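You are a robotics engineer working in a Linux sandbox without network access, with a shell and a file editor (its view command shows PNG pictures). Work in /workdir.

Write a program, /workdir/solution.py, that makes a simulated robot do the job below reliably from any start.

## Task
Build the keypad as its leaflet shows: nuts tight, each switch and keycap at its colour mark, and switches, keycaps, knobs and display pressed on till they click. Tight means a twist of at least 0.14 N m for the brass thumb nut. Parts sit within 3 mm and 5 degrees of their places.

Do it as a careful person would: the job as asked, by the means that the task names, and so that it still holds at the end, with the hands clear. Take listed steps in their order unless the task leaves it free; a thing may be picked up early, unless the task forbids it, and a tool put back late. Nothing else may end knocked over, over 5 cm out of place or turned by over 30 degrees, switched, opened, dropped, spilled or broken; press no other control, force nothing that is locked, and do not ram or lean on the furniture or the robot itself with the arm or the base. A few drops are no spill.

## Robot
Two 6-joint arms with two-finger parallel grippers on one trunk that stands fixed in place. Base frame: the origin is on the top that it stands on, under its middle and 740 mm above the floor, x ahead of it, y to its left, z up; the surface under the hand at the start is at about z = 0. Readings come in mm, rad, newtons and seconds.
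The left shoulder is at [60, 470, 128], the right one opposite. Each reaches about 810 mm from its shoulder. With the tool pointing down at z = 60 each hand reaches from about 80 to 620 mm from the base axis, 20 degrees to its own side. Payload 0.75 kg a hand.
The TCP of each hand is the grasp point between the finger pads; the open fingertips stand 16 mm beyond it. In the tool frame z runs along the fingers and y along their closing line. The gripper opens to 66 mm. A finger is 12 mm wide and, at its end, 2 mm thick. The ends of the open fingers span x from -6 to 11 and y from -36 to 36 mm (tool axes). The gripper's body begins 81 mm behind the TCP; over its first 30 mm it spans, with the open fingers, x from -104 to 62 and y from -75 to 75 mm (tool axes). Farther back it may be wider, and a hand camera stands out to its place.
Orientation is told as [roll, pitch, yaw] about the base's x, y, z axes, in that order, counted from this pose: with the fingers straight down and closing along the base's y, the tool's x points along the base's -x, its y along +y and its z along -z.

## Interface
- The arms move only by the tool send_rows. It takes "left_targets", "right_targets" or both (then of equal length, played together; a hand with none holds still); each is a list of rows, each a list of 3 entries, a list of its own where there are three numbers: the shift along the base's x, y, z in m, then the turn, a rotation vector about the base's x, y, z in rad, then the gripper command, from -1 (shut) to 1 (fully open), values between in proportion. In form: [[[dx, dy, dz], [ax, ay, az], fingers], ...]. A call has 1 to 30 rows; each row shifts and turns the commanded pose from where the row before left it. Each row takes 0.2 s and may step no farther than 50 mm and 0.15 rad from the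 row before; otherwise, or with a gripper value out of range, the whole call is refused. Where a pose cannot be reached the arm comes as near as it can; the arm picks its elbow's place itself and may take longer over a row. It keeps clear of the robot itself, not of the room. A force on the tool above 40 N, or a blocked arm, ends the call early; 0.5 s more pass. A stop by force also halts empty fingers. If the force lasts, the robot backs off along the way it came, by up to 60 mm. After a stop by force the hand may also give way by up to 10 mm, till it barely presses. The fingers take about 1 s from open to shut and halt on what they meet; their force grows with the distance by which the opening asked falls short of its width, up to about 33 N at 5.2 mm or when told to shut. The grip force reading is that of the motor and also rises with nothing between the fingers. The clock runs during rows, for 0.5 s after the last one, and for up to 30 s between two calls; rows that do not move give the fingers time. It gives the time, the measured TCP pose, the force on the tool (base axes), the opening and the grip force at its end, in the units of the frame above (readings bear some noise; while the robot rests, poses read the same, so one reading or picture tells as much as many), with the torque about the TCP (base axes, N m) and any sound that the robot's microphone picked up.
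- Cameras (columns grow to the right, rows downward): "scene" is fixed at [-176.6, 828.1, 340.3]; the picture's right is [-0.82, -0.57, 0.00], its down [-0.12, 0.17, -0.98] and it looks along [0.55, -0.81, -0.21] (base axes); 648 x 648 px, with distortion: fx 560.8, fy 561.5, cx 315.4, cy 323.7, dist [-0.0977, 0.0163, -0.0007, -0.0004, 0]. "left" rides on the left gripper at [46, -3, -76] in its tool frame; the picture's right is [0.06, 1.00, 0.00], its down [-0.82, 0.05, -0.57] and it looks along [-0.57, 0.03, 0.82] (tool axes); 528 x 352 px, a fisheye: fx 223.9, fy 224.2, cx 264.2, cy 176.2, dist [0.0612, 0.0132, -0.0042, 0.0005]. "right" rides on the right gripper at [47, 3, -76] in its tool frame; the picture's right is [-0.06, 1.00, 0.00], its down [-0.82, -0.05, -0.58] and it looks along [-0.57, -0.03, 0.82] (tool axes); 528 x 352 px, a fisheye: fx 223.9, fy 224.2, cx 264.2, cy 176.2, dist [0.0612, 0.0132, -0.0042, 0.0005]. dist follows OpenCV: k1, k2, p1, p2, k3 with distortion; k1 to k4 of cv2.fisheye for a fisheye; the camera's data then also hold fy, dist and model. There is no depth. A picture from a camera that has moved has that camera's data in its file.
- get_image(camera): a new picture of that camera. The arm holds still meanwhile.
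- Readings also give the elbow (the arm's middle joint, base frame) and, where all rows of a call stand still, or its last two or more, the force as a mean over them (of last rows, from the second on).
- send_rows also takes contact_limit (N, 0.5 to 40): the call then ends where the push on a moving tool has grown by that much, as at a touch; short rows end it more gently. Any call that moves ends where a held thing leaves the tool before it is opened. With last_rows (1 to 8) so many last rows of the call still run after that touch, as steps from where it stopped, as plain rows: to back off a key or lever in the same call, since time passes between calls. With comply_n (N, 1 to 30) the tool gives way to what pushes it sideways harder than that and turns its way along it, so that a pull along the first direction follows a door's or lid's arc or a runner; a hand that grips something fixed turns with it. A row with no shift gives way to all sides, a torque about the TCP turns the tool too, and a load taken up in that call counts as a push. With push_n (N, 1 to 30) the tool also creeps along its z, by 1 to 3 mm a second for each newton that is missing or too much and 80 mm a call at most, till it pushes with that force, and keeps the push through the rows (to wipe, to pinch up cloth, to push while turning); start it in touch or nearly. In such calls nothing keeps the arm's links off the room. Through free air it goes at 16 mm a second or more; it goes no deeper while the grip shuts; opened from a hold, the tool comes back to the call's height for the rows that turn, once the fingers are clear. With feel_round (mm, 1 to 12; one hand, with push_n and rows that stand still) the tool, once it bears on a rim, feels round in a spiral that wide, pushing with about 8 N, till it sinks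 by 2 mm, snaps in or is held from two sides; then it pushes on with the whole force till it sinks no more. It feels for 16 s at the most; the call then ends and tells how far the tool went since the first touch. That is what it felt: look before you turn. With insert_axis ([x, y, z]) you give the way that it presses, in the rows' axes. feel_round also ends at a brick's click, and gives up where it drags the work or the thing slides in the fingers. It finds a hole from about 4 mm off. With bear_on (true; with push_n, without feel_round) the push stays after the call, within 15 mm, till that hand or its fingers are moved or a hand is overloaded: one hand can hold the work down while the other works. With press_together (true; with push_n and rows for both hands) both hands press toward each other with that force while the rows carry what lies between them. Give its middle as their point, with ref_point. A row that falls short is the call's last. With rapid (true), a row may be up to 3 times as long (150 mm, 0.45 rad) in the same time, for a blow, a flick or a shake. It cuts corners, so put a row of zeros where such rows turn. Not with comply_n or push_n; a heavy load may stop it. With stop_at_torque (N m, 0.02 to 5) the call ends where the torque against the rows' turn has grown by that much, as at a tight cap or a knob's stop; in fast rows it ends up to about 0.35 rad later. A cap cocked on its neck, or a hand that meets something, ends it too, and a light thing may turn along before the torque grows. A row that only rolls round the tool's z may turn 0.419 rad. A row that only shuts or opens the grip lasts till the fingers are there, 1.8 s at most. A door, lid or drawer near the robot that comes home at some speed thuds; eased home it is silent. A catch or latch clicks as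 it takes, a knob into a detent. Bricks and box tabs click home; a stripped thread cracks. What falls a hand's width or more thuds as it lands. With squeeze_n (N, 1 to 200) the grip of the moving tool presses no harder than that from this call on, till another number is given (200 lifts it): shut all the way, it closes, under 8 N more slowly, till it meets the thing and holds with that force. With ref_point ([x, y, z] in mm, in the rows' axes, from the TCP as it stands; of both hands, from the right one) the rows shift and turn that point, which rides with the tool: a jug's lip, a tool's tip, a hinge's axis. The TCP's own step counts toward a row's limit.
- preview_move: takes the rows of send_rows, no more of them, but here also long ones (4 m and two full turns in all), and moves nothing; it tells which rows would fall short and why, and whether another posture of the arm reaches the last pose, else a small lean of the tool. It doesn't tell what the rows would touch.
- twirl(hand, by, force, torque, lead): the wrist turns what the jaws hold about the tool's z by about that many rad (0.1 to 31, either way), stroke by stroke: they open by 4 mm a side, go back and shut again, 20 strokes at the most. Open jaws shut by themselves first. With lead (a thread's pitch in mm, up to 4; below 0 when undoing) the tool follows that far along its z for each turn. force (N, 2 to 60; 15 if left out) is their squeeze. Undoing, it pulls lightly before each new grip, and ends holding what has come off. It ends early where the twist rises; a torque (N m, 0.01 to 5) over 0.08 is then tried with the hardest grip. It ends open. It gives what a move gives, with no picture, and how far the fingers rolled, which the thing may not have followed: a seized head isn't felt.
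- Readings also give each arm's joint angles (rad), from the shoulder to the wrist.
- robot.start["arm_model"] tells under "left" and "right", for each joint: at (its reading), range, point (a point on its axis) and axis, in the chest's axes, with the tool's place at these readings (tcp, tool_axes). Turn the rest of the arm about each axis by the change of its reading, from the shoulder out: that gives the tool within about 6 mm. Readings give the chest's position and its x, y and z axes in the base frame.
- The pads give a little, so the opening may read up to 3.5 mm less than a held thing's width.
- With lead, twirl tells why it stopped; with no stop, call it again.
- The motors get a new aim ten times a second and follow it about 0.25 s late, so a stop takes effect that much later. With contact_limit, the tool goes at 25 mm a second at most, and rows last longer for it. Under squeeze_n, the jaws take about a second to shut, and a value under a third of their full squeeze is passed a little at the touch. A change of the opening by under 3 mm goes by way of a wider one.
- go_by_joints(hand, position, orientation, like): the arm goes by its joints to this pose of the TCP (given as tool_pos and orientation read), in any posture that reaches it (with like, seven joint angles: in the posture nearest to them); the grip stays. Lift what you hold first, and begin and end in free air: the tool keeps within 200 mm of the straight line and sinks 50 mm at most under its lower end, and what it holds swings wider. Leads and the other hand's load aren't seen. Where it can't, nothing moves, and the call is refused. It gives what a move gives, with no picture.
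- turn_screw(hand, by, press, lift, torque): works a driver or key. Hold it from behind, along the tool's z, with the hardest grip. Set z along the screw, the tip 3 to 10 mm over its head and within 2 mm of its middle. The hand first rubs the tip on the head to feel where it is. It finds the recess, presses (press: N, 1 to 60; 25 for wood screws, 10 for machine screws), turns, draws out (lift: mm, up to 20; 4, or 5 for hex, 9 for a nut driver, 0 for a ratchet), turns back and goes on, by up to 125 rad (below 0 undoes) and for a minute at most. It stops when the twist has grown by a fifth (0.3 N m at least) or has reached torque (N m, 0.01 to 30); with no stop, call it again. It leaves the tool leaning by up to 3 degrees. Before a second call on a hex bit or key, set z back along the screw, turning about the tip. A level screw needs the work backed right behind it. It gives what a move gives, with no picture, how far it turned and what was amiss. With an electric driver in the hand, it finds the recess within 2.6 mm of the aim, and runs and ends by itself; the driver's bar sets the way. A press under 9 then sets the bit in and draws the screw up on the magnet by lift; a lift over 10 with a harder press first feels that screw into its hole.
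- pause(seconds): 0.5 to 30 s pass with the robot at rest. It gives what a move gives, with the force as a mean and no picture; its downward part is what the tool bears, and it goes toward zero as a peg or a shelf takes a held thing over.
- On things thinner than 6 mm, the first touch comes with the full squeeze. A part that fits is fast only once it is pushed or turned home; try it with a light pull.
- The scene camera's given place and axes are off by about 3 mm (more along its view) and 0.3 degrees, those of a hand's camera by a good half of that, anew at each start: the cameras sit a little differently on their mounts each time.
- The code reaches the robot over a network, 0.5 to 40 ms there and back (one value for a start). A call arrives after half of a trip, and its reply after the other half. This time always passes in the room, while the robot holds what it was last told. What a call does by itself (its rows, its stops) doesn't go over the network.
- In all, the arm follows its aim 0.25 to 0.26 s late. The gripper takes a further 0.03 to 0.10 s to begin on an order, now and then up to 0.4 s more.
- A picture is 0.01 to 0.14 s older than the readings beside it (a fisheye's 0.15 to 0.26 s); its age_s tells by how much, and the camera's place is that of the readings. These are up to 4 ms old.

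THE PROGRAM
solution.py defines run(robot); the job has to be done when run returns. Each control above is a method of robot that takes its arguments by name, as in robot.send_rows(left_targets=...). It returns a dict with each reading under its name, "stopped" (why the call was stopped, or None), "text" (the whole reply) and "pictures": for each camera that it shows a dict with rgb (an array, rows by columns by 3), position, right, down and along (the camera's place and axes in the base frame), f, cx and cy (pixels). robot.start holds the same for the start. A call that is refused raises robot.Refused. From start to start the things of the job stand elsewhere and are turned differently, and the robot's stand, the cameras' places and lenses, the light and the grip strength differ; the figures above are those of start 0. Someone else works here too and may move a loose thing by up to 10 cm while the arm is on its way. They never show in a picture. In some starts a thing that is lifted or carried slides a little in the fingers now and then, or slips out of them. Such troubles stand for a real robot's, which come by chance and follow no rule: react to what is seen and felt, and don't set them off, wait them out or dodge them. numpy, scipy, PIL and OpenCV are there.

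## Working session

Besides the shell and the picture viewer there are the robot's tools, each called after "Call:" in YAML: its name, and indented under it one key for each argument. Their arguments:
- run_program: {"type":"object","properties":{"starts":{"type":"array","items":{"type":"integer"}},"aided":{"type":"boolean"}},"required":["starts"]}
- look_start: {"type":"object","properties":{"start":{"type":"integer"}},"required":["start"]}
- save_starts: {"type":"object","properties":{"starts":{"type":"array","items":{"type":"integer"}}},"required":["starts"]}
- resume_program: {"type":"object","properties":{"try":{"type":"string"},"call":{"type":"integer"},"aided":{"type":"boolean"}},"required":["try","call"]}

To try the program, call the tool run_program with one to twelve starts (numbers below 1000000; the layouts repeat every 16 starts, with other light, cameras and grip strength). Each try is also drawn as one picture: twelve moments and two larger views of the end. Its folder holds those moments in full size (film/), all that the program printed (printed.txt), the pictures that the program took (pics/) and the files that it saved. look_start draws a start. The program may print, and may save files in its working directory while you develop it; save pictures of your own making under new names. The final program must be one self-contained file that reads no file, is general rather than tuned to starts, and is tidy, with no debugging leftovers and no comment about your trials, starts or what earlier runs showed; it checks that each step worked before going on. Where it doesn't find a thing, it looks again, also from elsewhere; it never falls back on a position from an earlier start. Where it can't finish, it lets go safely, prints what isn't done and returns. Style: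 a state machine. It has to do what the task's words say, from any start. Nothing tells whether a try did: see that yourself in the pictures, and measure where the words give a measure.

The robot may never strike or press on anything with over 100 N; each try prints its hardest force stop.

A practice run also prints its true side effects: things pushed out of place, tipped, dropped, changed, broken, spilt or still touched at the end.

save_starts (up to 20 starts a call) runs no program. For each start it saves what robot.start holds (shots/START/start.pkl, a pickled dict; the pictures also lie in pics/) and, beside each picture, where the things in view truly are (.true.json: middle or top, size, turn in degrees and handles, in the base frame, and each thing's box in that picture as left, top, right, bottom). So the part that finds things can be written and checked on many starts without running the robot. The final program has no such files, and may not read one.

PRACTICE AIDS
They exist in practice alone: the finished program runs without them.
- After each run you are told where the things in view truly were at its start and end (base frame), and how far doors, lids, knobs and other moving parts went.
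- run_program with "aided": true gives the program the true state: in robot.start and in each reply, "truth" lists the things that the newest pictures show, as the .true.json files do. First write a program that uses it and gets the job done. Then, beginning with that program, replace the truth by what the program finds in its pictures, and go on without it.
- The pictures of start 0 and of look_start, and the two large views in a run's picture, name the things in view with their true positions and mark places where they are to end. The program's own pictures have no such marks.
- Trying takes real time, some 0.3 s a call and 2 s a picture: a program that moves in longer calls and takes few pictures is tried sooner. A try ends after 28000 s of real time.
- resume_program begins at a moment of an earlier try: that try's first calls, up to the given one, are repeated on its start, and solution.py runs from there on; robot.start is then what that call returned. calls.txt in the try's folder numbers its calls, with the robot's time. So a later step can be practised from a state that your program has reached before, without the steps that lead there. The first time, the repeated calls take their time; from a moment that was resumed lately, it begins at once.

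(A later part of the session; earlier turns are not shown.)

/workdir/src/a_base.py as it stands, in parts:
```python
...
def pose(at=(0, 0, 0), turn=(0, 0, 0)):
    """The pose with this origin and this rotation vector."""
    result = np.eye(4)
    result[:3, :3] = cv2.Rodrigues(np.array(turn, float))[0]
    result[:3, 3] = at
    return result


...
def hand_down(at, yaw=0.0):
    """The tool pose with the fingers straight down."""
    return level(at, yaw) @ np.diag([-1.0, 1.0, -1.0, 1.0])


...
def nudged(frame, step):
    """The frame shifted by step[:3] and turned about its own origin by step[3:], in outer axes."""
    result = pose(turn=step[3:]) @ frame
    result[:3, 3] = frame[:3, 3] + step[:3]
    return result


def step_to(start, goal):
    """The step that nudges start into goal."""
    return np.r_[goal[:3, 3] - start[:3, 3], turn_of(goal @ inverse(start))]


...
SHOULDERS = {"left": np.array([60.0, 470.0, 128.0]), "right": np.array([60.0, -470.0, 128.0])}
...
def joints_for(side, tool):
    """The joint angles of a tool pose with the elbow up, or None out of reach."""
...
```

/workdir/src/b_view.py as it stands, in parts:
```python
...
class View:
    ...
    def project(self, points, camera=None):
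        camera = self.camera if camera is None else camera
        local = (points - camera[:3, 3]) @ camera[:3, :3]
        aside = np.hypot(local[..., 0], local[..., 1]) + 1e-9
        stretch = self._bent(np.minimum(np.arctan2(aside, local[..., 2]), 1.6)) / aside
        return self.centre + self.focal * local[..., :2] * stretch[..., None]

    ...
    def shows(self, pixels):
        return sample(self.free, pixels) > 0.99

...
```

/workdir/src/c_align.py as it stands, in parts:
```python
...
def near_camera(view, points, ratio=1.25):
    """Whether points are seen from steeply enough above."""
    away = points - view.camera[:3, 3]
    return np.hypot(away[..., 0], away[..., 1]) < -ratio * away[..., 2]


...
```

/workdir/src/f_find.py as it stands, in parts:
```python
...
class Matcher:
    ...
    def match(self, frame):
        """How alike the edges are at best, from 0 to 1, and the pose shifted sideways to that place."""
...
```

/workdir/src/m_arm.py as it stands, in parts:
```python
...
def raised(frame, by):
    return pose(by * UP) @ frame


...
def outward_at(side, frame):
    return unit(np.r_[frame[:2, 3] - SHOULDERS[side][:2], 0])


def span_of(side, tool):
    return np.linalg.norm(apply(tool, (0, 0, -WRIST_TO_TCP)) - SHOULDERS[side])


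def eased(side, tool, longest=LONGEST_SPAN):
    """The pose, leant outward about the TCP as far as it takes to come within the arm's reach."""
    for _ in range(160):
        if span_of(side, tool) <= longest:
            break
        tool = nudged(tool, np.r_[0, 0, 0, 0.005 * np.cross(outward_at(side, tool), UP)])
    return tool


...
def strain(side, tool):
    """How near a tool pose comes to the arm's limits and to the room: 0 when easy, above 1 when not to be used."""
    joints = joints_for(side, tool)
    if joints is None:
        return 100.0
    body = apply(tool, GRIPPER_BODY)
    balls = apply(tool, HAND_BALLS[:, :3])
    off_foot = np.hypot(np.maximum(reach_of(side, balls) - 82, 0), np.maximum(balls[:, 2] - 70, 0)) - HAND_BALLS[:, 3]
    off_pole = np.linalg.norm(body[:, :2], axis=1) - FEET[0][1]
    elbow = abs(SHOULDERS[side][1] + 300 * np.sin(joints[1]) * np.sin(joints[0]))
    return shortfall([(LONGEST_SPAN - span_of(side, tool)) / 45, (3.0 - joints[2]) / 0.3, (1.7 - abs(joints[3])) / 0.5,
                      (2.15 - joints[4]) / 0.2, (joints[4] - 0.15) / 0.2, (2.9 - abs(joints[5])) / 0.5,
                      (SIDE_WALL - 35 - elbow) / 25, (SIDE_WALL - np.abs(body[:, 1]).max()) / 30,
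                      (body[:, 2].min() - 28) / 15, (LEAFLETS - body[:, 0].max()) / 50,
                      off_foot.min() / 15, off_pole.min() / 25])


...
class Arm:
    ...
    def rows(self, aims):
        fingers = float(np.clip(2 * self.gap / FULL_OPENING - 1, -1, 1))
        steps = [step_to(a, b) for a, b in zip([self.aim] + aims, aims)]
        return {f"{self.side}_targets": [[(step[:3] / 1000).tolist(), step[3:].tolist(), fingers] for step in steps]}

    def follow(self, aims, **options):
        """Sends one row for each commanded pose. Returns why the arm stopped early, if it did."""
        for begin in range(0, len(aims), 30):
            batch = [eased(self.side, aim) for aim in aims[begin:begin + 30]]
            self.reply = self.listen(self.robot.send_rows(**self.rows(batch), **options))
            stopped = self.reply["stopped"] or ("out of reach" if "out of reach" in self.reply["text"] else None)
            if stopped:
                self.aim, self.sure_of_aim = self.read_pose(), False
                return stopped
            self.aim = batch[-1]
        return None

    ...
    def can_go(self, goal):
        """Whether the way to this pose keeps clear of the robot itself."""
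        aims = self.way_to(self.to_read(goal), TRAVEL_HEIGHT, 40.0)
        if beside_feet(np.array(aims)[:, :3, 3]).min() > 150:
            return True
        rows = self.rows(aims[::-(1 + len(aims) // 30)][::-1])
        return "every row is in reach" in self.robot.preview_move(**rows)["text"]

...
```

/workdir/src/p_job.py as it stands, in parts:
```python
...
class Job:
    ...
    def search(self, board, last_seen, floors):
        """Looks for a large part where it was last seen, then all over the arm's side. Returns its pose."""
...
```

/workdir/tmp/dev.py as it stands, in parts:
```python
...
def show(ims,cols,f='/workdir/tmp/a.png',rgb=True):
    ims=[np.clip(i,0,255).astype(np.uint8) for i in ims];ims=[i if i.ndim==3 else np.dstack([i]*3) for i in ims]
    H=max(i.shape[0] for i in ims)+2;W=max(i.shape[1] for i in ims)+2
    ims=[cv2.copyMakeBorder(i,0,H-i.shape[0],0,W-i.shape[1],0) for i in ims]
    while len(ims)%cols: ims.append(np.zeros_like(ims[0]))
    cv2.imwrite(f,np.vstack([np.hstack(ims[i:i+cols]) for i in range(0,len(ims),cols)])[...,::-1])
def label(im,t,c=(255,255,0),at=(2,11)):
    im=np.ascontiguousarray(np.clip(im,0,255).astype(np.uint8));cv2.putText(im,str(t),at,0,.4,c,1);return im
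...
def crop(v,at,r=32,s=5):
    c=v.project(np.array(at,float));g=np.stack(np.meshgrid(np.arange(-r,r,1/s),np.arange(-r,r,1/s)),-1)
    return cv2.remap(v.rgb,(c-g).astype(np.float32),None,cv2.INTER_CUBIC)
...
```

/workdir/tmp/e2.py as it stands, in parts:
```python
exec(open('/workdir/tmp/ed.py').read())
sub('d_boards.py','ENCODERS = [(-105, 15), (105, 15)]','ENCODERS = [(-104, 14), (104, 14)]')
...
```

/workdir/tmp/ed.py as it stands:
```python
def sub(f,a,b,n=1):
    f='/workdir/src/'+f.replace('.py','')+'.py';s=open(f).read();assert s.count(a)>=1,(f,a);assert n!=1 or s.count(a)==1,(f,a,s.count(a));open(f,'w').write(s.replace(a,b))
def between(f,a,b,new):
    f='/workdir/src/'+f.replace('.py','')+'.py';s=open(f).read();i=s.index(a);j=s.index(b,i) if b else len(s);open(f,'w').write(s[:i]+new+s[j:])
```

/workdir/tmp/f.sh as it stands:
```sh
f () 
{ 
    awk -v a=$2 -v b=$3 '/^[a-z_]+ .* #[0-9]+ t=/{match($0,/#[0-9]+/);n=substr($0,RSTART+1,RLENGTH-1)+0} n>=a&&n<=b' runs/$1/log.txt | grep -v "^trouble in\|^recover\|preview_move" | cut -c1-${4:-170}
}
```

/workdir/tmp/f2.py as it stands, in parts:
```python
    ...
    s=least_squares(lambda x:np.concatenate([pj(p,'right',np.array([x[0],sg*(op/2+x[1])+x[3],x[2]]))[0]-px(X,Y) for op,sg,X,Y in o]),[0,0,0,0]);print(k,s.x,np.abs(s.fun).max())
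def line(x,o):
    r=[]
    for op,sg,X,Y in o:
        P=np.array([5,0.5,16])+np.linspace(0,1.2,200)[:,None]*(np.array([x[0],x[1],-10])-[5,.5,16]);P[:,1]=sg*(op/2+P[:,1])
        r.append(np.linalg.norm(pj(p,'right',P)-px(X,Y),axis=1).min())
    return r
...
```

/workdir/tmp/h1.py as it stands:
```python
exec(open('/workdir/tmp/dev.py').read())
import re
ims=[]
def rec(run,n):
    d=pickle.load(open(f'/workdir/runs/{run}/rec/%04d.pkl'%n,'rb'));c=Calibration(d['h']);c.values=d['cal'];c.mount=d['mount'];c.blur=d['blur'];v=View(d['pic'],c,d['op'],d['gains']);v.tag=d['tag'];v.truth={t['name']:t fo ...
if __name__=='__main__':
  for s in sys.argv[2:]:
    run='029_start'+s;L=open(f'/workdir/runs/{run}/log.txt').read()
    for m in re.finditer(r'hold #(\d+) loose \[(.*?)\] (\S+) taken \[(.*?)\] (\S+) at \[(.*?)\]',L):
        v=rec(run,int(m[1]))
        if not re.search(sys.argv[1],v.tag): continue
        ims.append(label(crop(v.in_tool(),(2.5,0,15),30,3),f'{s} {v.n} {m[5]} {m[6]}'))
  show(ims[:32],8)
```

```bash
cd /workdir; . tmp/f.sh; f 033_start137 462 640 230 | grep -v "land\|awkward\|^find_part" | head -40; f 033_start140 377 540 230 | grep -v "land\|awkward\|^find_part" | head -40
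```

```text
check_hold white switch #465 t=1016 cpu=216 wall=1688
  hold #467 loose [-0.4 -0.1 -0.  -0.  -0.4 -0. ] 0.56 taken [-0.4 -0.1  0. ] 0.55 at [ 3.7 -0.1 23.5]
    gain 0.07
align_part white switch #467 t=1022 cpu=216 wall=1697
  case #469 [337.6 -16.1   8.5] [ -0.1   0.2 153.9] by [-0.4 -0.5 -1.6] 0.69 0.57 [132  31] [185  49] newest 0.68
  case #471 [337.8 -16.1   8.6] [ -0.2   0.3 153.9] by [-0.2 -0.   0.2] 0.70 0.63 [252  64] [354  96] newest 0.73
  #475 send_rows  | stopped in row 11 (right hand): the held thing left the tool; the commanded pose is now the measured one
TROUBLE the right arm was stopped on its way: stopped in row 11 (right hand): the held thing left the tool; the commanded pose is now the measured one 
lose_part white switch #477 t=1044 cpu=217 wall=1730
the white switch slipped out of the fingers
  inspect ('switch', 'white') [ 439. -290.   15.] [487, 489]  {'capwhi': np.float64(0.62), 'knogre': np.float64(0.81)} 
  inspect ('switch', 'white') [ 452. -372.   14.] [491, 494]  {'capwhi': np.float64(0.7), 'knogre': np.float64(0.86)} 
  inspect ('switch', 'white') [367. -14.  30.] [496, 499] K {} 
  inspect ('switch', 'white') [ 452. -372.   14.] [501, 504]  {'capwhi': np.float64(0.64), 'knogre': np.float64(0.81)} 
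  inspect ('switch', 'white') [ 488. -428.   12.] [506, 508]  {'capwhi': np.float64(0.51), 'swiwhi': np.float64(0.54)} [ 492.9 -430.    -1.4] [ 29.5   6.1 176.8]
  inspect ('switch', 'white') [ 475. -423.   12.] [510, 513]  {'capwhi': np.float64(0.5)} 
  inspect ('switch', 'white') [ 325. -164.   13.] [515]  {'capgre': 1.07} 
  inspect ('switch', 'white') [ 288. -213.   16.] [517]  {'swiyel': 1.03, 'capyel': 0.69, 'nutbra': 0.55} 
  inspect ('switch', 'white') [ 434. -170.   13.] [519, 522]  {'nutbra': np.float64(0.96), 'capwhi': np.float64(0.25), 'capyel': 0.69} 
  inspect ('switch', 'white') [ 440. -248.   13.] [524, 527]  {'nutbra': np.float64(0.96), 'capwhi': np.float64(0.2), 'capyel': 0.66} 
  inspect ('switch', 'white') [ 324. -310.   13.] [529]  {'capyel': 1.07, 'nutbra': 0.6} 
  inspect ('switch', 'white') [ 257. -341.   16.] [532]  {'swigre': 1.0, 'capgre': 0.65} 
  inspect ('switch', 'white') [332.  -6.  30.] [535, 538] K {'swiwhi': np.float64(0.39)} [344.   21.7  22. ] [106.3  10.1 -26.5]
TROUBLE the white switch had to be searched for anew 
  inspect ('switch', 'white') [ 451. -372.   15.] [590, 593]  {'capwhi': np.float64(0.59), 'swiwhi': np.float64(0.44)} [ 462.4 -386.1   19.5] [ 137.5    1.5 -144.8]
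TROUBLE the white switch is not where it had been 
  inspect ('switch', 'white') [ 440. -291.   14.] [604, 606]  {'capwhi': np.float64(0.68), 'knogre': np.float64(0.86)} 
  inspect ('switch', 'white') [ 452. -371.   14.] [608, 611]  {'capwhi': np.float64(0.68), 'knogre': np.float64(0.83)} 
  inspect ('switch', 'white') [373. -17.  22.] [613, 616] K {} 
  inspect ('switch', 'white') [385. -26.  31.] [618, 621] K {'capred': 0.56} 
  inspect ('switch', 'white') [ 206. -427.   12.] [624, 627]  {'capwhi': np.float64(0.68), 'swiwhi': np.float64(0.5)} [ 210.7 -433.9    1.2] [  76.3   -5.  -179.3]
  inspect ('switch', 'white') [ 409. -525.    5.] [630]  {'capwhi': 0.98, 'nutbra': 0.47} 
  inspect ('switch', 'white') [ 326. -165.   13.] [632]  {'capgre': 1.05} 
  inspect ('switch', 'white') [ 434. -171.   13.] [634, 637]  {'nutbra': np.float64(0.94), 'capyel': 0.65} 
  inspect ('switch', 'white') [ 288. -213.   15.] [639]  {'swiyel': 1.04, 'capyel': 0.71, 'nutbra': 0.58} 
finish  #639 t=1566 cpu=460 wall=2730
not done: white switch, red cap, brown cap, blue cap, white cap
END t=1573
lose_part brown switch #377 t=747 cpu=114 wall=1250
the brown switch slipped out of the fingers
FELL brown switch [([36.0, -117.0, 5.0], 144)] sightings [([-48.0, -12.0, 16.0], 0.8), ([-32.0, -15.0, 16.0], 0.53), ([-10.0, -10.0, 17.0], 0.46), ([-29.0, -17.0, 21.0], 0)]
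  inspect ('switch', 'brown') [261.  14.  25.] [386, 389] K {'swibro': 0.31} [274.7   3.5  32.6] [112.1  -4.8 -29. ]
  inspect ('switch', 'brown') [ 309. -340.   13.] [391]  {'capbro': 1.07, 'nutbra': 0.74} 
  inspect ('switch', 'brown') [273.   3.  25.] [393, 395] K {'capbro': 0.5} 
  inspect ('switch', 'brown') [295.  -5.  26.] [397, 399] K {'swibro': 0.23} [272.4 -11.4  23.3] [ 37.9  17.2 143.4]
  inspect ('switch', 'brown') [ 307. -253.   13.] [401]  {'capblu': 1.05} 
  inspect ('switch', 'brown') [ 307. -205.   13.] [403]  {'capred': 1.05} 
  inspect ('switch', 'brown') [ 342. -277.   13.] [405]  {'capyel': 1.07, 'nutbra': 0.66} 
  inspect ('switch', 'brown') [ 363. -198.   14.] [407]  {'capyel': 0.79, 'nutbra': 1.01} 
  inspect ('switch', 'brown') [ 340. -445.    5.] [409]  {'capwhi': 0.98, 'nutbra': 0.65} 
  inspect ('switch', 'brown') [ 394. -153.   13.] [411, 413]  {'capyel': 0.75, 'nutbra': np.float64(0.98)} 
  inspect ('switch', 'brown') [ 407. -451.    3.] [415, 417]  {'capbro': 0.45, 'dispur': 1.07, 'swibro': 0.4} [ 417.9 -450.     4.3] [78.1 -5.3 56.5]
  inspect ('switch', 'brown') [ 342. -108.   13.] [420]  {'capgre': 1.09} 
  inspect ('switch', 'brown') [274.  -0.  30.] [422, 424] K {'capbro': 0.41} 
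  inspect ('switch', 'brown') [ 174. -178.   12.] [426, 428]  {'capyel': 0.34, 'capbro': 0.31, 'swiyel': 0.27} 
TROUBLE the brown switch had to be searched for anew 
  inspect ('switch', 'brown') [ 110. -212.   12.] [481, 483]  {'capyel': 0.64, 'capbro': 0.4} 
  inspect ('switch', 'brown') [ 280. -118.   13.] [485, 487]  {} 
TROUBLE the brown switch is not where it had been 
INJECT
  inspect ('switch', 'brown') [259.  12.  29.] [498, 500] K {'capbro': 0.44} 
  inspect ('switch', 'brown') [ 309. -340.   13.] [502]  {'capbro': 1.08, 'nutbra': 0.7} 
  inspect ('switch', 'brown') [343. -35.  24.] [504, 507] K {} 
  inspect ('switch', 'brown') [138.  70.  12.] [511, 514]  {'capyel': 0.32, 'capbro': 0.37} 
  inspect ('switch', 'brown') [ 342. -276.   13.] [517]  {'capyel': 1.06, 'nutbra': 0.69} 
  inspect ('switch', 'brown') [ 340. -445.    5.] [519]  {'capwhi': 0.99, 'nutbra': 0.67} 
  inspect ('switch', 'brown') [ 307. -253.   13.] [521]  {'capblu': 1.06} 
  inspect ('switch', 'brown') [ 394. -153.   14.] [523]  {'capyel': 0.76, 'nutbra': 0.98} 
  inspect ('switch', 'brown') [ 307. -205.   13.] [525]  {'capred': 1.07} 
  inspect ('switch', 'brown') [ 307. -253.   13.] [527]  {'capblu': 1.06} 
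  inspect ('switch', 'brown') [ 342. -109.   13.] [529]  {'capgre': 1.02} 
  inspect ('switch', 'brown') [ 278. -121.   14.] [531, 533]  {'capbro': 0.76, 'swibro': 0.89} [ 278.5 -115.9   19.9] [140.8  -0.4  -1.6]
pick_part brown switch #533 t=1222 cpu=346 wall=2232
  grip cost 2.58 direct False gap 30.6 [ 278.2 -124.4   28.3] [ -0.4 -30.8  88.6]
  pre #535 [ 278.  -116.4   21.3] [-179.3  -34.5  -93.7] 0.65
  pre #537 [ 278.  -116.1   21.8] [-178.6  -38.2  -94.9] 0.70
  shut 14.4 off [-0.07  0.11 -0.81 -0.   -0.   -0.  ]
GOT brown switch failures 3 515 s injected 
```

```bash
cd /workdir; cat > tmp/w5.py <<'EOF'
__name__='x'
exec(open('/workdir/tmp/h1.py').read())
def recs_between(run,a,b): return [rec(run,int(f[-8:-4])) for f in sorted(glob.glob(f'/workdir/runs/{run}/rec/*.pkl')) if a<=int(f[-8:-4])<=b]
def where(run,a,b,name):
    last=None
    for v in recs_between(run,a,b):
        t=v.truth.get(name)
        if t and (t['centre'],t['tilt'])!=last: last=(t['centre'],t['tilt']);print(run,v.n,name,t['centre'],t['tilt'],t['yaw'])
def near_views(run,a,b,at,k):
    V=[v for v in recs_between(run,a,b) if near_camera(v,np.array(at,float),1.3) and v.shows(v.project(np.array([at],float))).all()]
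    return sorted(sorted(V,key=lambda v:np.linalg.norm(v.camera[:3,3]-at))[:k],key=lambda v:v.n)
if sys.argv[0].endswith('w5.py'):
    where('033_start133',300,430,'blue key switch');where('033_start133',0,430,'blue keycap');where('033_start137',460,640,'white key switch');where('033_start137',460,640,'keypad case');where('033_start140',377,540,'brown key switch');where('033_start132',420,680,'brown key switch')
    ims=[]
    for run,a,b,at in (('033_start133',316,423,(250,-235,14)),('033_start137',477,540,(335,0,28)),('033_start140',377,490,(279,-120,14))):
        for v in near_views(run,a,b,at,6): ims.append(label(crop(v,at,40,3),f'{run[-3:]} {v.n}'))
    show(ims,6)
EOF
python3 tmp/w5.py
```

```text
033_start133 303 blue key switch [221.0, -399.0, 15.0] 0 47.0
033_start133 319 blue key switch [252.0, -234.0, 15.0] 144 1.0
033_start133 3 blue keycap [257.0, -250.0, 13.0] 0 -90.0
033_start133 319 blue keycap [257.0, -255.0, 13.0] 0 -93.0
033_start137 467 white key switch [291.0, -84.0, 50.0] 1 -27.0
033_start137 469 white key switch [300.0, 14.0, 67.0] 1 -26.0
033_start137 471 white key switch [328.0, 5.0, 46.0] 1 -26.0
033_start137 480 white key switch [-5.0, 22.0, 7.0] 0 164.0
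033_start137 467 keypad case [329.0, -13.0, 20.0] 0 154.0
033_start140 380 brown key switch [278.0, -117.0, 15.0] 144 179.0
033_start132 429 brown key switch [17.0, 133.0, 8.0] 96 87.0
033_start132 669 brown key switch [272.0, -216.0, 50.0] 55 -58.0
```

View /workdir/tmp/a.png

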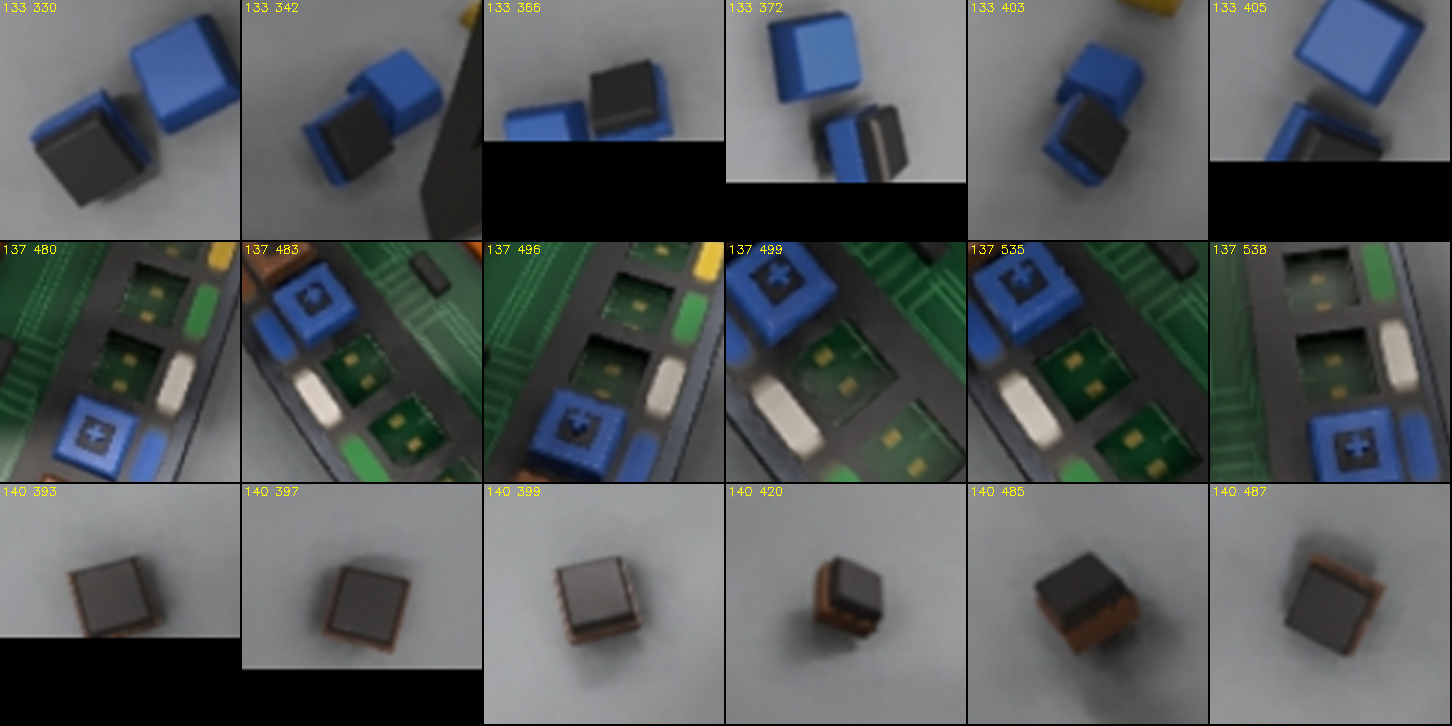

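```bash
cd /workdir; for f in runs/032_start*/log.txt runs/029_start*/log.txt; do python3 - $f <<'EOF'
import sys,re
f=sys.argv[1];out=[];state=''
if 'start96' in f: sys.exit()
for l in open(f):
    m=re.match(r'(\w+) (.*) #(\d+) t=',l)
    if m: state=m[1].replace('press_','')[:6]+':'+''.join(w[:3] for w in m[2].split())
    m=re.search(r'heard: ([a-z, ]*)',l)
    if m and re.search('pop|snap',m[1]): out.append((state,''.join('P' if w=='pop' else 's' for w in re.findall('pop|snap',m[1]))))
keep=[i for i in range(len(out)) if any('P' in out[j][1] for j in range(max(0,i-2),min(len(out),i+2)))]
if keep: print(f[5:17],' '.join(('| ' if i-1 not in keep else '')+(out[i][0]+'=' if i-1 not in keep or out[i-1][0]!=out[i][0] else '')+out[i][1] for i in keep)[:700])
EOF
done; sed -n '722,732p;774,787p' runs/033_start135/calls.txt | cut -c1-200
```

```text
032_start100 | part:blucap=s P again:blucap=Ps P ss part:whicap=s
032_start102 | part:redcap=s part:brocap=P ss part:blucap=s | part:grecap=s part:yelcap=P ss part:purdis=s
032_start108 | part:redcap=s part:brocap=P s s part:blucap=s P again:blucap=P ss part:whicap=s
032_start109 | part:whicap=s P again:whicap=P ss part:grecap=s
029_start51/ | part:blucap=s part:whicap=P s s
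029_start52/ | part:yelswi=s part:redcap=P s s | part:whicap=s part:grecap=P ss part:yelcap=s
029_start53/ | part:whicap=s align_:grecap=P part:grecap=s s part:yelcap=P s s
029_start56/ | part:redcap=s P part:brocap=s part:blucap=s part:whicap=P s s from_a:blucap=P from_a:brocap=P from_a:whicap=P part:grecap=s P align_:yelcap=P part:yelcap=s s
029_start57/ | part:brocap=s P from_a:redcap=P part:blucap=s P from_a:whiswi=P part:whicap=s s align_:grecap=P part:grecap=s s from_a:yelswi=P from_a:grecap=Ps from_a:whicap=P from_a:blucap=Ps from_a:whicap=s
029_start58/ | part:blucap=s part:whicap=P s s | part:yelcap=s align_:purdis=PP part:purdis=s from_a:blucap=P from_a:brocap=P from_a:redcap=P from_a:whicap=P from_a:grecap=ss P from_a:yelcap=P part:grekno=s find_p:grekno=P Ps P Ps check_:blucap=P from_a:redcap=Ps check_:brocap=P check_:broswi=s
029_start59/ | part:redcap=s part:brocap=P s s | part:whicap=s P from_a:blucap=P from_a:brocap=P from_a:redcap=P part:grecap=s align_:yelcap=P part:yelcap=s s P
029_start60/ | part:grecap=s part:yelcap=P s s align_:purdis=PPP from_a:yelcap=P from_a:grecap=P from_a:whiswi=s from_a:redcap=P
029_start61/ | part:yelswi=s part:redcap=P s s | part:whicap=s part:grecap=P s s P from_a:whicap=P from_a:brocap=P from_a:redcap=P part:yelcap=s P part:purdis=s part:grekno=s
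029_start63/ | part:brocap=s P from_a:redcap=P part:blucap=P s s part:whicap=P s s from_a:blucap=P from_a:whicap=P part:grecap=s part:yelcap=s align_:purdis=P P check_:branut=P check_:grecap=P from_a:greswi=s check_:yelswi=P from_a:yelswi=s
722 1443.3 s send_rows
723 1444.4 s send_rows
724 1445.5 s send_rows
725 1446.6 s send_rows
726 1447.7 s send_rows
727 1448.7 s send_rows
728 1450.1 s send_rows
729 1451.2 s send_rows
730 1452.3 s send_rows
731 1453.5 s send_rows
732 1454.6 s send_rows
774 1518.8 s send_rows
775 1519.7 s send_rows
776 1520.7 s send_rows
777 1521.8 s send_rows
778 1522.9 s send_rows
779 1524.0 s send_rows
780 1525.2 s send_rows
781 1526.3 s send_rows
782 1527.4 s send_rows
783 1528.3 s send_rows
784 1532.2 s send_rows
785 1533.0 s send_rows
786 1534.1 s send_rows
787 1536.0 s send_rows
```

```bash
cd /workdir; . tmp/f.sh; f 033_start138 597 700 200 | grep -v "land\|awkward\|^find_part" | head -14; echo; f 033_start141 236 300 200 | grep -v "awkward\|^find_part" | head -40; echo;  f 033_start141 636 665 200 | grep -v "awkward\|^find_part\|land" ; f 033_start134 470 500 200 | grep -v "awkward\|^find_part" | head -16
```

```text
lose_part grey knob #597 t=1286 cpu=271 wall=2225
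the grey knob slipped out of the fingers
FELL grey knob [] sightings [([168.0, -327.0, 3.0], 0.87), ([48.0, -233.0, 6.0], 0.67), ([69.0, -408.0, 3.0], 0.63), ([61.0, -389.0, 3.0], 0.57), ([307.0, -289.0, 2.0], 0.54), ([321.0, -289.0, 2.0], 0
  inspect ('knob', 'grey') [ 307. -381.   11.] [610, 612]  {'capwhi': np.float64(1.0)} 
  inspect ('knob', 'grey') [ 239. -245.   16.] [614]  {'swiwhi': 1.08, 'capwhi': 0.8, 'knogre': 0.64} [ 240.2 -245.4    8. ] [0. 0. 0.]
  inspect ('knob', 'grey') [ 182. -412.   12.] [617, 621]  {'knogre': np.float64(0.62)} [ 173.1 -407.2    5.5] [98.9 -4.3 89.9]
  inspect ('knob', 'grey') [198.  16.  27.] [625, 629] K {} 
  inspect ('knob', 'grey') [338. -49.  48.] [632, 634] K {'knogre': np.float64(0.29)} [355.  -59.7  26.8] [ 89.    2.1 150.7]
  inspect ('knob', 'grey') [289. -22.  42.] [636, 638] K {'knogre': np.float64(0.48)} [290.6 -37.6  18.6] [ 30.   -7.7 142.6]
  inspect ('knob', 'grey') [ 184. -392.   12.] [641, 644]  {'knogre': np.float64(0.64), 'capwhi': np.float64(0.74)} [ 181.4 -411.    -4.8] [-10.2  -2.4  -0.3]
  inspect ('knob', 'grey') [ 449. -405.   12.] [647, 649]  {'knogre': np.float64(0.46)} [ 456.  -405.4    4.9] [89.9 -0.1 89.9]
  inspect ('knob', 'grey') [176. -19.  12.] [652, 655]  {'knogre': np.float64(0.52)} [179.4 -17.8   0.2] [3.7 0.5 0. ]
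  inspect ('knob', 'grey') [ 462. -412.   12.] [658, 661]  {'knogre': np.float64(0.58)} [ 459.2 -405.6    3.7] [84.5  4.3 90.9]
  inspect ('knob', 'grey') [ 458. -176.   12.] [663, 666]  {'knogre': np.float64(0.42)} [ 460.5 -201.6    0.2] [ 27.6   6.4 154.7]

  inspect ('switch', 'red') [ 176. -305.    6.] [240, 243]  {'capred': 0.76, 'swired': 0.81} [ 183.5 -303.     6.7] [ 96.   -0.8 -77.8]
pick_part red switch #243 t=476 cpu=81 wall=799
  grip cost 2.07 direct False gap 30.6 [ 175.9 -304.5   21.3] [ -0.9 -16.   12.5]
  #245 send_rows  | the right upper arm leant on something, up to 45 N stopped in row 7 (right hand): the arm was blocked (upper arm on something outside); the commanded pose is now the measured one
TROUBLE the right arm was stopped on its way: stopped in row 7 (right hand): the arm was blocked (upper arm on something outside); the commanded pose is now the measured one 
  #246 send_rows  | the right upper arm leant on something, up to 49 N stopped in row 5 (right hand): the arm was blocked (upper arm on something outside); the commanded pose is now the measured one
  #247 go_by_joints  | the right upper arm leant on something, up to 28 N
  #249 send_rows  | the right upper arm leant on something, up to 6 N
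  inspect ('switch', 'red') [ 177. -304.    6.] [250, 253]  {'capred': 0.72, 'swired': 0.79} [ 183.8 -302.8    7.1] [ 97.4  -1.8 -77.3]
pick_part red switch #253 t=498 cpu=92 wall=847
  grip cost 2.17 direct False gap 30.6 [ 169.4 -305.7   19.2] [   1.9   17.4 -166.7]
  #255 send_rows  | the right upper arm leant on something, up to 71 N stopped in row 15 (right hand): the arm was blocked (upper arm on something outside); the commanded pose is now the measured one
TROUBLE the right arm was stopped on its way: stopped in row 15 (right hand): the arm was blocked (upper arm on something outside); the commanded pose is now the measured one 
  #256 send_rows  | the right upper arm leant on something, up to 50 N stopped in row 5 (right hand): the arm was blocked (upper arm on something outside); the commanded pose is now the measured one
  #257 go_by_joints  | the right upper arm leant on something, up to 14 N
  #259 send_rows  | the right upper arm leant on something, up to 13 N
  inspect ('switch', 'red') [ 176. -304.    6.] [260, 263]  {'capred': 0.71, 'swired': 0.83} [ 183.4 -302.8    6.6] [ 93.    0.3 -77.9]
pick_part red switch #263 t=524 cpu=104 wall=903
  grip cost 2.21 direct False gap 30.6 [ 178.8 -303.8   21.1] [ 0.3 -3.  12. ]
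  pre #266 [ 183.5 -302.9    6.8] [-179.5  -86.8 -168.6] 0.76
    land 0 [ 0.5  0.1  0.2  0.1 -0.2 -0.3]
  pre #268 [ 183.5 -302.8    6.8] [-179.8  -86.6 -168.4] 0.75
    land 0 [-0.8 -1.6  0.4  0.3  0.2  0.1]
    land 1 [0.  2.1 0.4 0.1 0.2 0.1]
    land 2 [ 0.1  1.  -0.3  0.  -0.2 -0.2]
  shut 14.5 off [-0.15  1.11 -0.13 -0.    0.   -0.  ]
set_part_down red switch #275 t=558 cpu=108 wall=957
  hold #277 loose [-0.4 -0.1 -0.6 -0.  -3.  -0.1] 0.60 taken [-0.4 -0.2  0. ] 0.60 at [-4.6 -0.2 13.1]
    gain -0.01
  set down [ 266.5 -202.2   13.4] [  0.  -58.4   0. ] tool [ 269.5 -202.    26.9] [ 0.  31.5  0. ]
    land 0 [-0.4 -0.2 -0.4  0.1  0.2  0. ]
    felt after 12.1 lost 2.9 push 5.4
  inspect ('switch', 'red') [ 256. -201.   14.] [291, 293]  {'capred': 0.76, 'swired': 0.85} [ 263.5 -201.3   15.6] [ 99.4  -3.  -89.8]
pick_part red switch #293 t=593 cpu=117 wall=1023
  grip cost 1.91 direct False gap 30.6 [ 250.4 -200.8   28.2] [ -3.9 -39.3   2.7]
  pre #296 [ 263.3 -200.7   17.4] [ 169.4  -81.5 -169.1] 0.79
    land 0 [ 1.3 -1.  -0.8 -0.1  0.1  0.1]
    land 1 [ 0.7  0.6  0.   0.1  0.1 -0.1]
  pre #299 [ 263.3 -200.4   17.7] [ 172.   -81.2 -171.6] 0.81
    land 0 [-1.7  0.   0.2  0.1  0.1  0.2]

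  inspect ('cap', 'brown') [ 281. -214.   11.] [639, 641]  {'nutbra': np.float64(0.93), 'capbro': 1.22, 'swibro': 0.88} [ 281.7 -213.4   15.7] [177.9   5.1  33.5]
pick_part brown cap #641 t=1442 cpu=284 wall=2480
  grip cost 3.59 direct False gap 32.4 [ 273.2 -218.7   25.8] [   2.3   24.9 -145.4]
  pre #644 [ 282.  -213.1   15.2] [178.2   6.2  33.7] 1.20
  pre #646 [ 282.4 -213.    14.9] [178.3   7.   33.4] 1.08
  shut 18.1 off [-0.99  6.09  1.26 -0.01 -0.02  0.  ]
  #653 send_rows  | stopped in row 3 (right hand): the held thing left the tool; the commanded pose is now the measured one
TROUBLE the brown cap is no longer in the hand 
lose_part brown cap #655 t=1484 cpu=289 wall=2523
the brown cap slipped out of the fingers
TROUBLE the right hand cannot look at [  55. -354.   12.] 
finish  #665 t=1505 cpu=294 wall=2561
not done: brown cap, blue cap, white cap
END t=1510
  inspect ('display', 'purple') [ 333. -443.    4.] [478, 480]  {'dispur': 0.99} [ 333.3 -442.9   -1. ] [-0.2  0.1 32.1]
pick_part purple display #480 t=900 cpu=122 wall=1535
  grip cost 0.56 direct True gap 52.5 [ 331.4 -439.9   19.2] [  0.    0.  122.1]
  pre #482 [ 333.7 -442.9    0. ] [ 0.   0.  32.1] 1.05
    land 0 [-0.1  0.7 -0.3 -0.3 -0.3  0.2]
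  pre #484 [ 333.6 -442.9    0. ] [ 0.  0. 32.] 1.03
    land 0 [-0.6  0.2 -1.   0.1  0.5 -0.3]
    land 1 [ 0.7 -0.1 -1.   0.1 -0.1  0.2]
  #488 send_rows  | stopped in row 3 (right hand): the force on the tool passed its limit at 43 N (the readings are from after the stop); the commanded pose is now the measured one
TROUBLE the right arm was stopped on its way: stopped in row 3 (right hand): the force on the tool passed its limit at 43 N (the readings are from after the stop); the commanded pose is now the measur
  inspect ('display', 'purple') [ 333. -443.    4.] [492, 494]  {'dispur': 1.04} [ 333.4 -442.8   -0.8] [   0.5   -0.1 -147.9]
pick_part purple display #494 t=935 cpu=132 wall=1602
  grip cost 0.65 direct True gap 52.5 [ 335.2 -445.8   19.2] [  0.    0.  -57.9]
  pre #496 [ 333.2 -442.6    0. ] [   0.     0.  -147.8] 1.04
    land 0 [ 0.6  0.2  0.2  0.2 -0.1  0.3]
  pre #498 [ 333.4 -442.7    0. ] [   0.     0.  -147.9] 1.01
```

```bash
cd /workdir; grep -h "leant\|blocked" runs/0{29,32,33}_start*/log.txt | grep "#" | cut -c1-90 | head; grep -l "leant" runs/0{28,29,32,33}_start*/log.txt; cat src/n_survey.py; cat > tmp/w6.py <<'EOF'
__name__='x'
exec(open('/workdir/tmp/h1.py').read())
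def E(p,e): 
    F=np.eye(4);F[:3,3]=p;F[:3,:3]=Rotation.from_euler('xyz',e,degrees=True).as_matrix();return F@hand_down((0,0,0))
def el(T):
    j=joints_for('right',T);return round(abs(-470+300*np.sin(j[1])*np.sin(j[0]))),np.degrees(j[:3]).round().tolist()
for p,e in (([175.9,-304.5,21.3],[-.9,-16,12.5]),([169.4,-305.7,19.2],[1.9,17.4,-166.7]),([178.8,-303.8,21.1],[.3,-3,12])):
    T=E(p,e);print([el(raised(T,h)) for h in (0,35,67,80)],strain('right',T))
EOF
python3 tmp/w6.py
```

```text
  #593 send_rows  | the right upper arm leant on something, up to 29 N stopped in row 26 (
  #594 send_rows  | the right upper arm leant on something, up to 19 N
  #595 go_by_joints  | the right upper arm leant on something, up to 20 N
  #245 send_rows  | the right upper arm leant on something, up to 45 N stopped in row 7 (r
  #246 send_rows  | the right upper arm leant on something, up to 49 N stopped in row 5 (r
  #247 go_by_joints  | the right upper arm leant on something, up to 28 N
  #249 send_rows  | the right upper arm leant on something, up to 6 N
  #255 send_rows  | the right upper arm leant on something, up to 71 N stopped in row 15 (
  #256 send_rows  | the right upper arm leant on something, up to 50 N stopped in row 5 (r
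  #257 go_by_joints  | the right upper arm leant on something, up to 14 N
runs/032_start97/log.txt
runs/033_start141/log.txt


# ---------------------------------------------------------------- looking over the bench

# Where each hand looks from, as x, y, z and yaw.
SURVEYS = {
    "left": [(400, 290, 150, 0), (290, 290, 150, 0), (300, 290, 90, 1.57), (380, 250, 90, 0.3), (400, 130, 150, 0),
             (330, 250, 100, -1.57), (330, 100, 150, -1.57), (280, 20, 130, -1.57), (200, 120, 150, -1.57),
             (250, 280, 100, -2.9), (250, 100, 130, -0.5), (300, 400, 150, 0)],
    "right": [(330, -430, 150, 0), (400, -300, 150, 0), (400, -150, 150, 0), (300, -30, 150, 0.6),
              (330, -60, 130, 1.57), (230, -60, 150, 1.57), (230, -170, 150, 1.57), (230, -300, 150, 1.57),
              (260, -420, 150, 1.57), (250, -330, 100, 2.9), (200, -170, 100, 2.9), (300, -250, 80, 1.57),
              (320, -220, 80, 0), (330, -300, 80, -1.57), (200, -250, 150, -1.57), (260, -480, 150, -1.57)]}
# The height at which each hand sees things of a strong colour, and how unsure that is.
COLOUR_HEIGHTS = {
    "left": {"pink": (22, 1), "orange": (25, 2), "green": (16, 8)},
    "right": {"red": (13, 3), "yellow": (13, 2), "green": (13, 3), "blue": (13, 3), "orange": (25, 2), "purple": (12, 3)}}
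TOUCH_PLACES = np.array([(230, -340, 0), (410, -340, 0), (420, -60, 0), (230, -60, 0)])


def look_from(arm, stops):
    """Takes a picture from each stop."""
    views = []
    for *at, yaw in stops:
        arm.go(hand_down(at, yaw))
        views.append(arm.look())
    return views


def align(arm, views, touches=()):
    align_views(arm.calibration, views, COLOUR_HEIGHTS[arm.side], touches)
    for view in views:
        view.refresh(arm.gains)


def calibrate(arm):
    """Looks over the arm's side of the bench and fits the calibration to the pictures, which it returns."""
    arm.gap = FULL_OPENING
    arm.take_command()
    views = look_from(arm, SURVEYS[arm.side])
    fit_mount(arm.calibration, views)
    arm.gains = white_balance(views)
    for view in views:
        view.refresh(arm.gains)
    align(arm, views)
    return views


def touch_mat(arm, spots):
    """Touches the mat with the shut fingers at each spot. Returns the joint angles of the touches that met it."""
    arm.gap, touches = 0, []
    for spot in spots:
        arm.arrive(grip_pose(spot + 20 * UP))
        touched = arm.feel_down(30, ease=0)
        log('  touch',spot.round(),touched,'%.1f'%(apply(arm.true_pose(),TIPS)[2]-MAT_TOP))  #dbg
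        if touched and apply(arm.true_pose(), TIPS)[2] < MAT_TOP + 8:
            touches.append(joints_for(arm.side, arm.read_pose()))
    arm.rise(40)
    arm.gap = FULL_OPENING
    return touches


def park(arm):
    *at, yaw = SURVEYS[arm.side][-1]
    arm.go(hand_down(at, yaw))


def look_at(arm, at, height, earlier=(), boxes=()):
    """Takes a picture of this point from the easiest pose whose camera is well away from those of earlier views."""
    options = []
    for yaw, lean, back in product(np.arange(12) * np.pi / 6, (0, 0.25, 0.5), (0, 35, 70)):
        tool = grip_pose(at + height * UP, yaw, lean) @ pose((back, 0, 0))
        tool = raised(tool, max(20 - clearance(apply(tool, finger_points(arm.gap)), boxes), 0))
        camera, effort = apply(tool, arm.calibration.mount[:3, 3]), strain(arm.side, tool)
        cost = effort + lean + back / 60 + 0.02 * np.linalg.norm(turn_of(tool @ inverse(arm.aim)))
        alike = shortfall([np.linalg.norm(camera - view.camera[:3, 3]) / 80 for view in earlier])
        options += [(cost + 3 * alike, tool)] if effort < 1.5 else []
    for _, tool in sorted(options, key=first)[:20]:
        if arm.can_go(tool):
            arm.go(tool)
            return arm.look()
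    raise Trouble(f"the {arm.side} hand cannot look at {at.round()}")
[(558, [69.0, -18.0, 155.0]), (589, [69.0, -25.0, 151.0]), (610, [69.0, -30.0, 147.0]), (616, [69.0, -32.0, 145.0])] 0.011501520309259081
[(559, [72.0, -18.0, 156.0]), (593, [72.0, -26.0, 152.0]), (615, [72.0, -30.0, 148.0]), (621, [72.0, -32.0, 146.0])] 0.043026991008520366
[(531, [56.0, -14.0, 149.0]), (556, [56.0, -20.0, 146.0]), (574, [56.0, -25.0, 142.0]), (579, [56.0, -26.0, 140.0])] 0.0
```

```bash
cd /workdir; cp -r src tmp/src_ctx15b; cat > tmp/e16.py <<'EOF'
exec(open('/workdir/tmp/ed.py').read())
between('m_arm','def eased(side','def line(','''def elbow_room(side, joints):
    """How far the upper arm, which swings back as the hand comes near, stays from the side wall."""
    return SIDE_WALL - 38 - abs(SHOULDERS[side][1] + 300 * np.sin(joints[1]) * np.sin(joints[0]))


def eased(side, tool, longest=LONGEST_SPAN):
    """The pose, leant about the TCP as far as it takes to be within reach and to keep the elbow off the wall."""
    for _ in range(160):
        span = span_of(side, tool)
        joints = joints_for(side, tool) if span < 360 else None
        if span <= longest and (joints is None or elbow_room(side, joints) >= 0):
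            break
        tool = nudged(tool, np.r_[0, 0, 0, 0.005 * np.sign(span - longest) * np.cross(outward_at(side, tool), UP)])
    return tool


''')
sub('m_arm','''    elbow = abs(SHOULDERS[side][1] + 300 * np.sin(joints[1]) * np.sin(joints[0]))
''','')
sub('m_arm','(SIDE_WALL - 35 - elbow) / 25,','(elbow_room(side, joints) - 15) / 25,')
sub('m_arm','''        """Sends one row for each commanded pose. Returns why the arm stopped early, if it did."""
        for begin in range(0, len(aims), 30):
            batch = [eased(self.side, aim) for aim in aims[begin:begin + 30]]
''','''        """Sends a row for each commanded pose. Returns why the arm stopped early, if it did."""
        poses = [self.aim]
        for aim in (eased(self.side, aim) for aim in aims):
            turn = step_to(poses[-1], aim)[3:] @ aim[:3, :3]
            poses += line(poses[-1], aim, 50) if np.linalg.norm(turn) > 0.145 and np.hypot(*turn[:2]) > 1e-3 else [aim]
        for begin in range(1, len(poses), 30):
            batch = poses[begin:begin + 30]
''')
sub('m_arm','''self.rows(aims[::-(1 + len(aims) // 30)][::-1])''','''self.rows([eased(self.side, aim) for aim in aims[::-(1 + len(aims) // 30)][::-1]])''')
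EOF
python3 tmp/e16.py; cat >> tmp/w6.py <<'EOF'
    print('   eased',[(el(eased('right',raised(T,h)))[0],round(np.degrees(np.linalg.norm(step_to(T,eased('right',raised(T,h)))[3:]))),np.round(joints_for('right',eased('right',raised(T,h)))[3:5],2).tolist()) for h in (0,35,67,80,110)])
print([el(hand_down(s[:3],s[3]))[0] for s in SURVEYS['right']])
for p in ((36,-263),(55,-354),(122,-358),(148,-361),(104,-211),(39,-140),(175,-382),(206,-469)):
  for lean in (0,.3):
    T=hand_down((*p,22),0);T=nudged(T,np.r_[0,0,0,-lean*np.cross(outward_at('right',T),UP)])
    try: print(p,lean,[(el(raised(T,h))[0],round(span_of('right',raised(T,h))),el(eased('right',raised(T,h)))[0],round(np.degrees(np.linalg.norm(step_to(T,eased('right',raised(T,h)))[3:]))),round(joints_for('right',eased('right',raised(T,h)))[4],2)) for h in (0,35,80,130)])
    except Exception as e: print(p,lean,e)
EOF
python3 tmp/w6.py | sed 's/np.float64//g'; grep -n "def joints_for" -A32 src/a_base.py
```

```text
[(558, [69.0, -18.0, 155.0]), (589, [69.0, -25.0, 151.0]), (610, [69.0, -30.0, 147.0]), (616, [69.0, -32.0, 145.0])] 0.6828417903041324
   eased [(558, 0, [-0.4, 0.65]), (577, 4, [-0.29, 0.88]), (576, 10, [-0.22, 1.1]), (577, 12, [-0.21, 1.18]), (577, 15, [-0.19, 1.34])]
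[(559, [72.0, -18.0, 156.0]), (593, [72.0, -26.0, 152.0]), (615, [72.0, -30.0, 148.0]), (621, [72.0, -32.0, 146.0])] 0.8177015275777697
   eased [(559, 0, [-0.46, 0.66]), (577, 5, [-0.32, 0.9]), (577, 11, [-0.25, 1.12]), (577, 13, [-0.23, 1.2]), (577, 17, [-0.21, 1.36])]
[(531, [56.0, -14.0, 149.0]), (556, [56.0, -20.0, 146.0]), (574, [56.0, -25.0, 142.0]), (579, [56.0, -26.0, 140.0])] 0.0
   eased [(531, 0, [-0.05, 0.74]), (556, 0, [-0.04, 0.91]), (574, 0, [-0.04, 1.05]), (576, 1, [-0.04, 1.12]), (577, 4, [-0.03, 1.28])]
[481, 457, 392, 339, 353, 386, 474, 544, 503, 523, 470, 467, 445, 471, 541, 463]
(36, -263) 0 [(532, 229, 532, 0, (0.79)), (561, 245, 561, 0, (0.95)), (588, 271, 577, 3, (1.19)), (605, 306, 577, 8, (1.45))]
(36, -263) 0.3 [(471, 281, 471, 0, (1.07)), (498, 293, 498, 0, (1.21)), (526, 314, 526, 0, (1.38)), (546, 343, 546, 0, (1.56))]
(55, -354) 0 [(636, 149, 576, 13, (1.01)), (666, 173, 576, 20, (1.26)), (685, 209, 577, 28, (1.53)), (693, 252, 577, 34, (1.78))]
(55, -354) 0.3 [(556, 195, 556, 0, (1.05)), (590, 212, 576, 3, (1.26)), (619, 241, 577, 10, (1.53)), (636, 277, 577, 17, (1.78))]
(122, -358) 0 [(602, 159, 576, 7, (0.93)), (629, 182, 576, 14, (1.19)), (647, 216, 576, 21, (1.46)), (656, 258, 577, 26, (1.71))]
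(122, -358) 0.3 [(535, 205, 535, 0, (1.04)), (564, 222, 564, 0, (1.22)), (590, 249, 576, 4, (1.46)), (606, 285, 577, 9, (1.71))]
(148, -361) 0 [(576, 169, 576, 0, (0.84)), (600, 190, 577, 7, (1.11)), (618, 223, 576, 14, (1.38)), (627, 264, 577, 19, (1.63))]
(148, -361) 0.3 [(518, 216, 518, 0, (1.04)), (544, 232, 544, 0, (1.21)), (567, 259, 567, 0, (1.41)), (581, 293, 577, 2, (1.63))]
(104, -211) 0 [(482, 279, 482, 0, (0.8)), (508, 293, 508, 0, (0.94)), (534, 315, 534, 0, (1.12)), (552, 345, 552, 0, (1.3))]
(104, -211) 0.3 [(428, 333, 428, 0, (1.12)), (451, 343, 451, 0, (1.25)), (475, 362, 475, 0, (1.4)), (494, 387, 494, 0, (1.57))]
(39, -140) 0 [(427, 344, 427, 0, (0.87)), (449, 355, 449, 0, (0.98)), (471, 374, 471, 0, (1.14)), (488, 399, 488, 0, (1.3))]
(39, -140) 0.3 [(376, 399, 376, 0, (1.22)), (395, 408, 395, 0, (1.33)), (414, 423, 414, 0, (1.46)), (430, 445, 430, 0, (1.62))]
(175, -382) 0 [(549, 173, 549, 0, (0.83)), (568, 194, 568, 0, (1.02)), (583, 226, 577, 3, (1.26)), (590, 267, 577, 7, (1.5))]
(175, -382) 0.3 [(505, 221, 505, 0, (1.04)), (525, 236, 525, 0, (1.21)), (542, 262, 542, 0, (1.41)), (554, 296, 554, 0, (1.61))]
(206, -469) 0 [(471, 174, 471, 0, (0.83)), (471, 195, 471, 0, (1.02)), (471, 227, 471, 0, (1.23)), (471, 267, 471, 0, (1.43))]
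(206, -469) 0.3 [(470, 222, 470, 0, (1.04)), (471, 238, 471, 0, (1.21)), (471, 263, 471, 0, (1.41)), (471, 297, 471, 0, (1.6))]
122:def joints_for(side, tool):
123-    """The joint angles of a tool pose with the elbow up, or None out of reach."""
124-    wrist = tool[:3, 3] - WRIST_TO_TCP * tool[:3, 2] - SHOULDERS[side]
125-    upper, lower, crook = np.hypot(59.55, 300), 300.0, np.arctan2(59.55, 300)
126-    span = np.linalg.norm(wrist)
127-    if not 60 < span < upper + lower:
128-        return None
129-    bend = np.arccos((span ** 2 - upper ** 2 - lower ** 2) / (2 * upper * lower))
130-    lean = np.arccos(wrist[2] / span) - np.arctan2(lower * np.sin(bend), upper + lower * np.cos(bend))
131-    swing = np.arctan2(wrist[1], wrist[0])
132-    rest = (inverse(level((0, 0, 0), swing) @ pose(turn=(0, lean + bend, 0))) @ tool)[:3, :3]
133-    return np.array([swing, lean - crook, bend + crook, np.arctan2(rest[1, 2], rest[0, 2]),
134-                     np.arccos(np.clip(rest[2, 2], -1, 1)), np.arctan2(rest[2, 1], -rest[2, 0])])
135-
136-
137-class Calibration:
138-    """How an arm's true pose differs from its readings, where its camera truly sits and how it blurs."""
139-
140-    # Joint offsets, sag of shoulder and elbow, lean and height of the stand.
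141-    SPREADS = np.array([0.02, 0.02, 0.02, 0.05, 0.05, 0.05, 0.008, 0.008, 0.004, 0.004, 1.0])
142-
143-    def __init__(self, side):
144-        self.side = side
145-        self.values = np.zeros(len(self.SPREADS))
146-        self.mount, self.blur = MOUNTS[side], 1.0
147-
148-    def true_pose(self, joints, values=None):
149-        values = self.values if values is None else values
150-        forearm = np.sin(joints[1] + joints[2])
151-        sag = [0, values[6] * (np.sin(joints[1] + 0.2) + 0.6 * forearm - 1), values[7] * (forearm - 0.8), 0, 0, 0]
152-        shoulder = SHOULDERS[self.side]
153-        stand = pose(shoulder + (0, 0, values[10]), (values[8], values[9], 0)) @ pose(-shoulder)
154-        return stand @ chain(self.side, joints + values[:6] + sag)[0]
```

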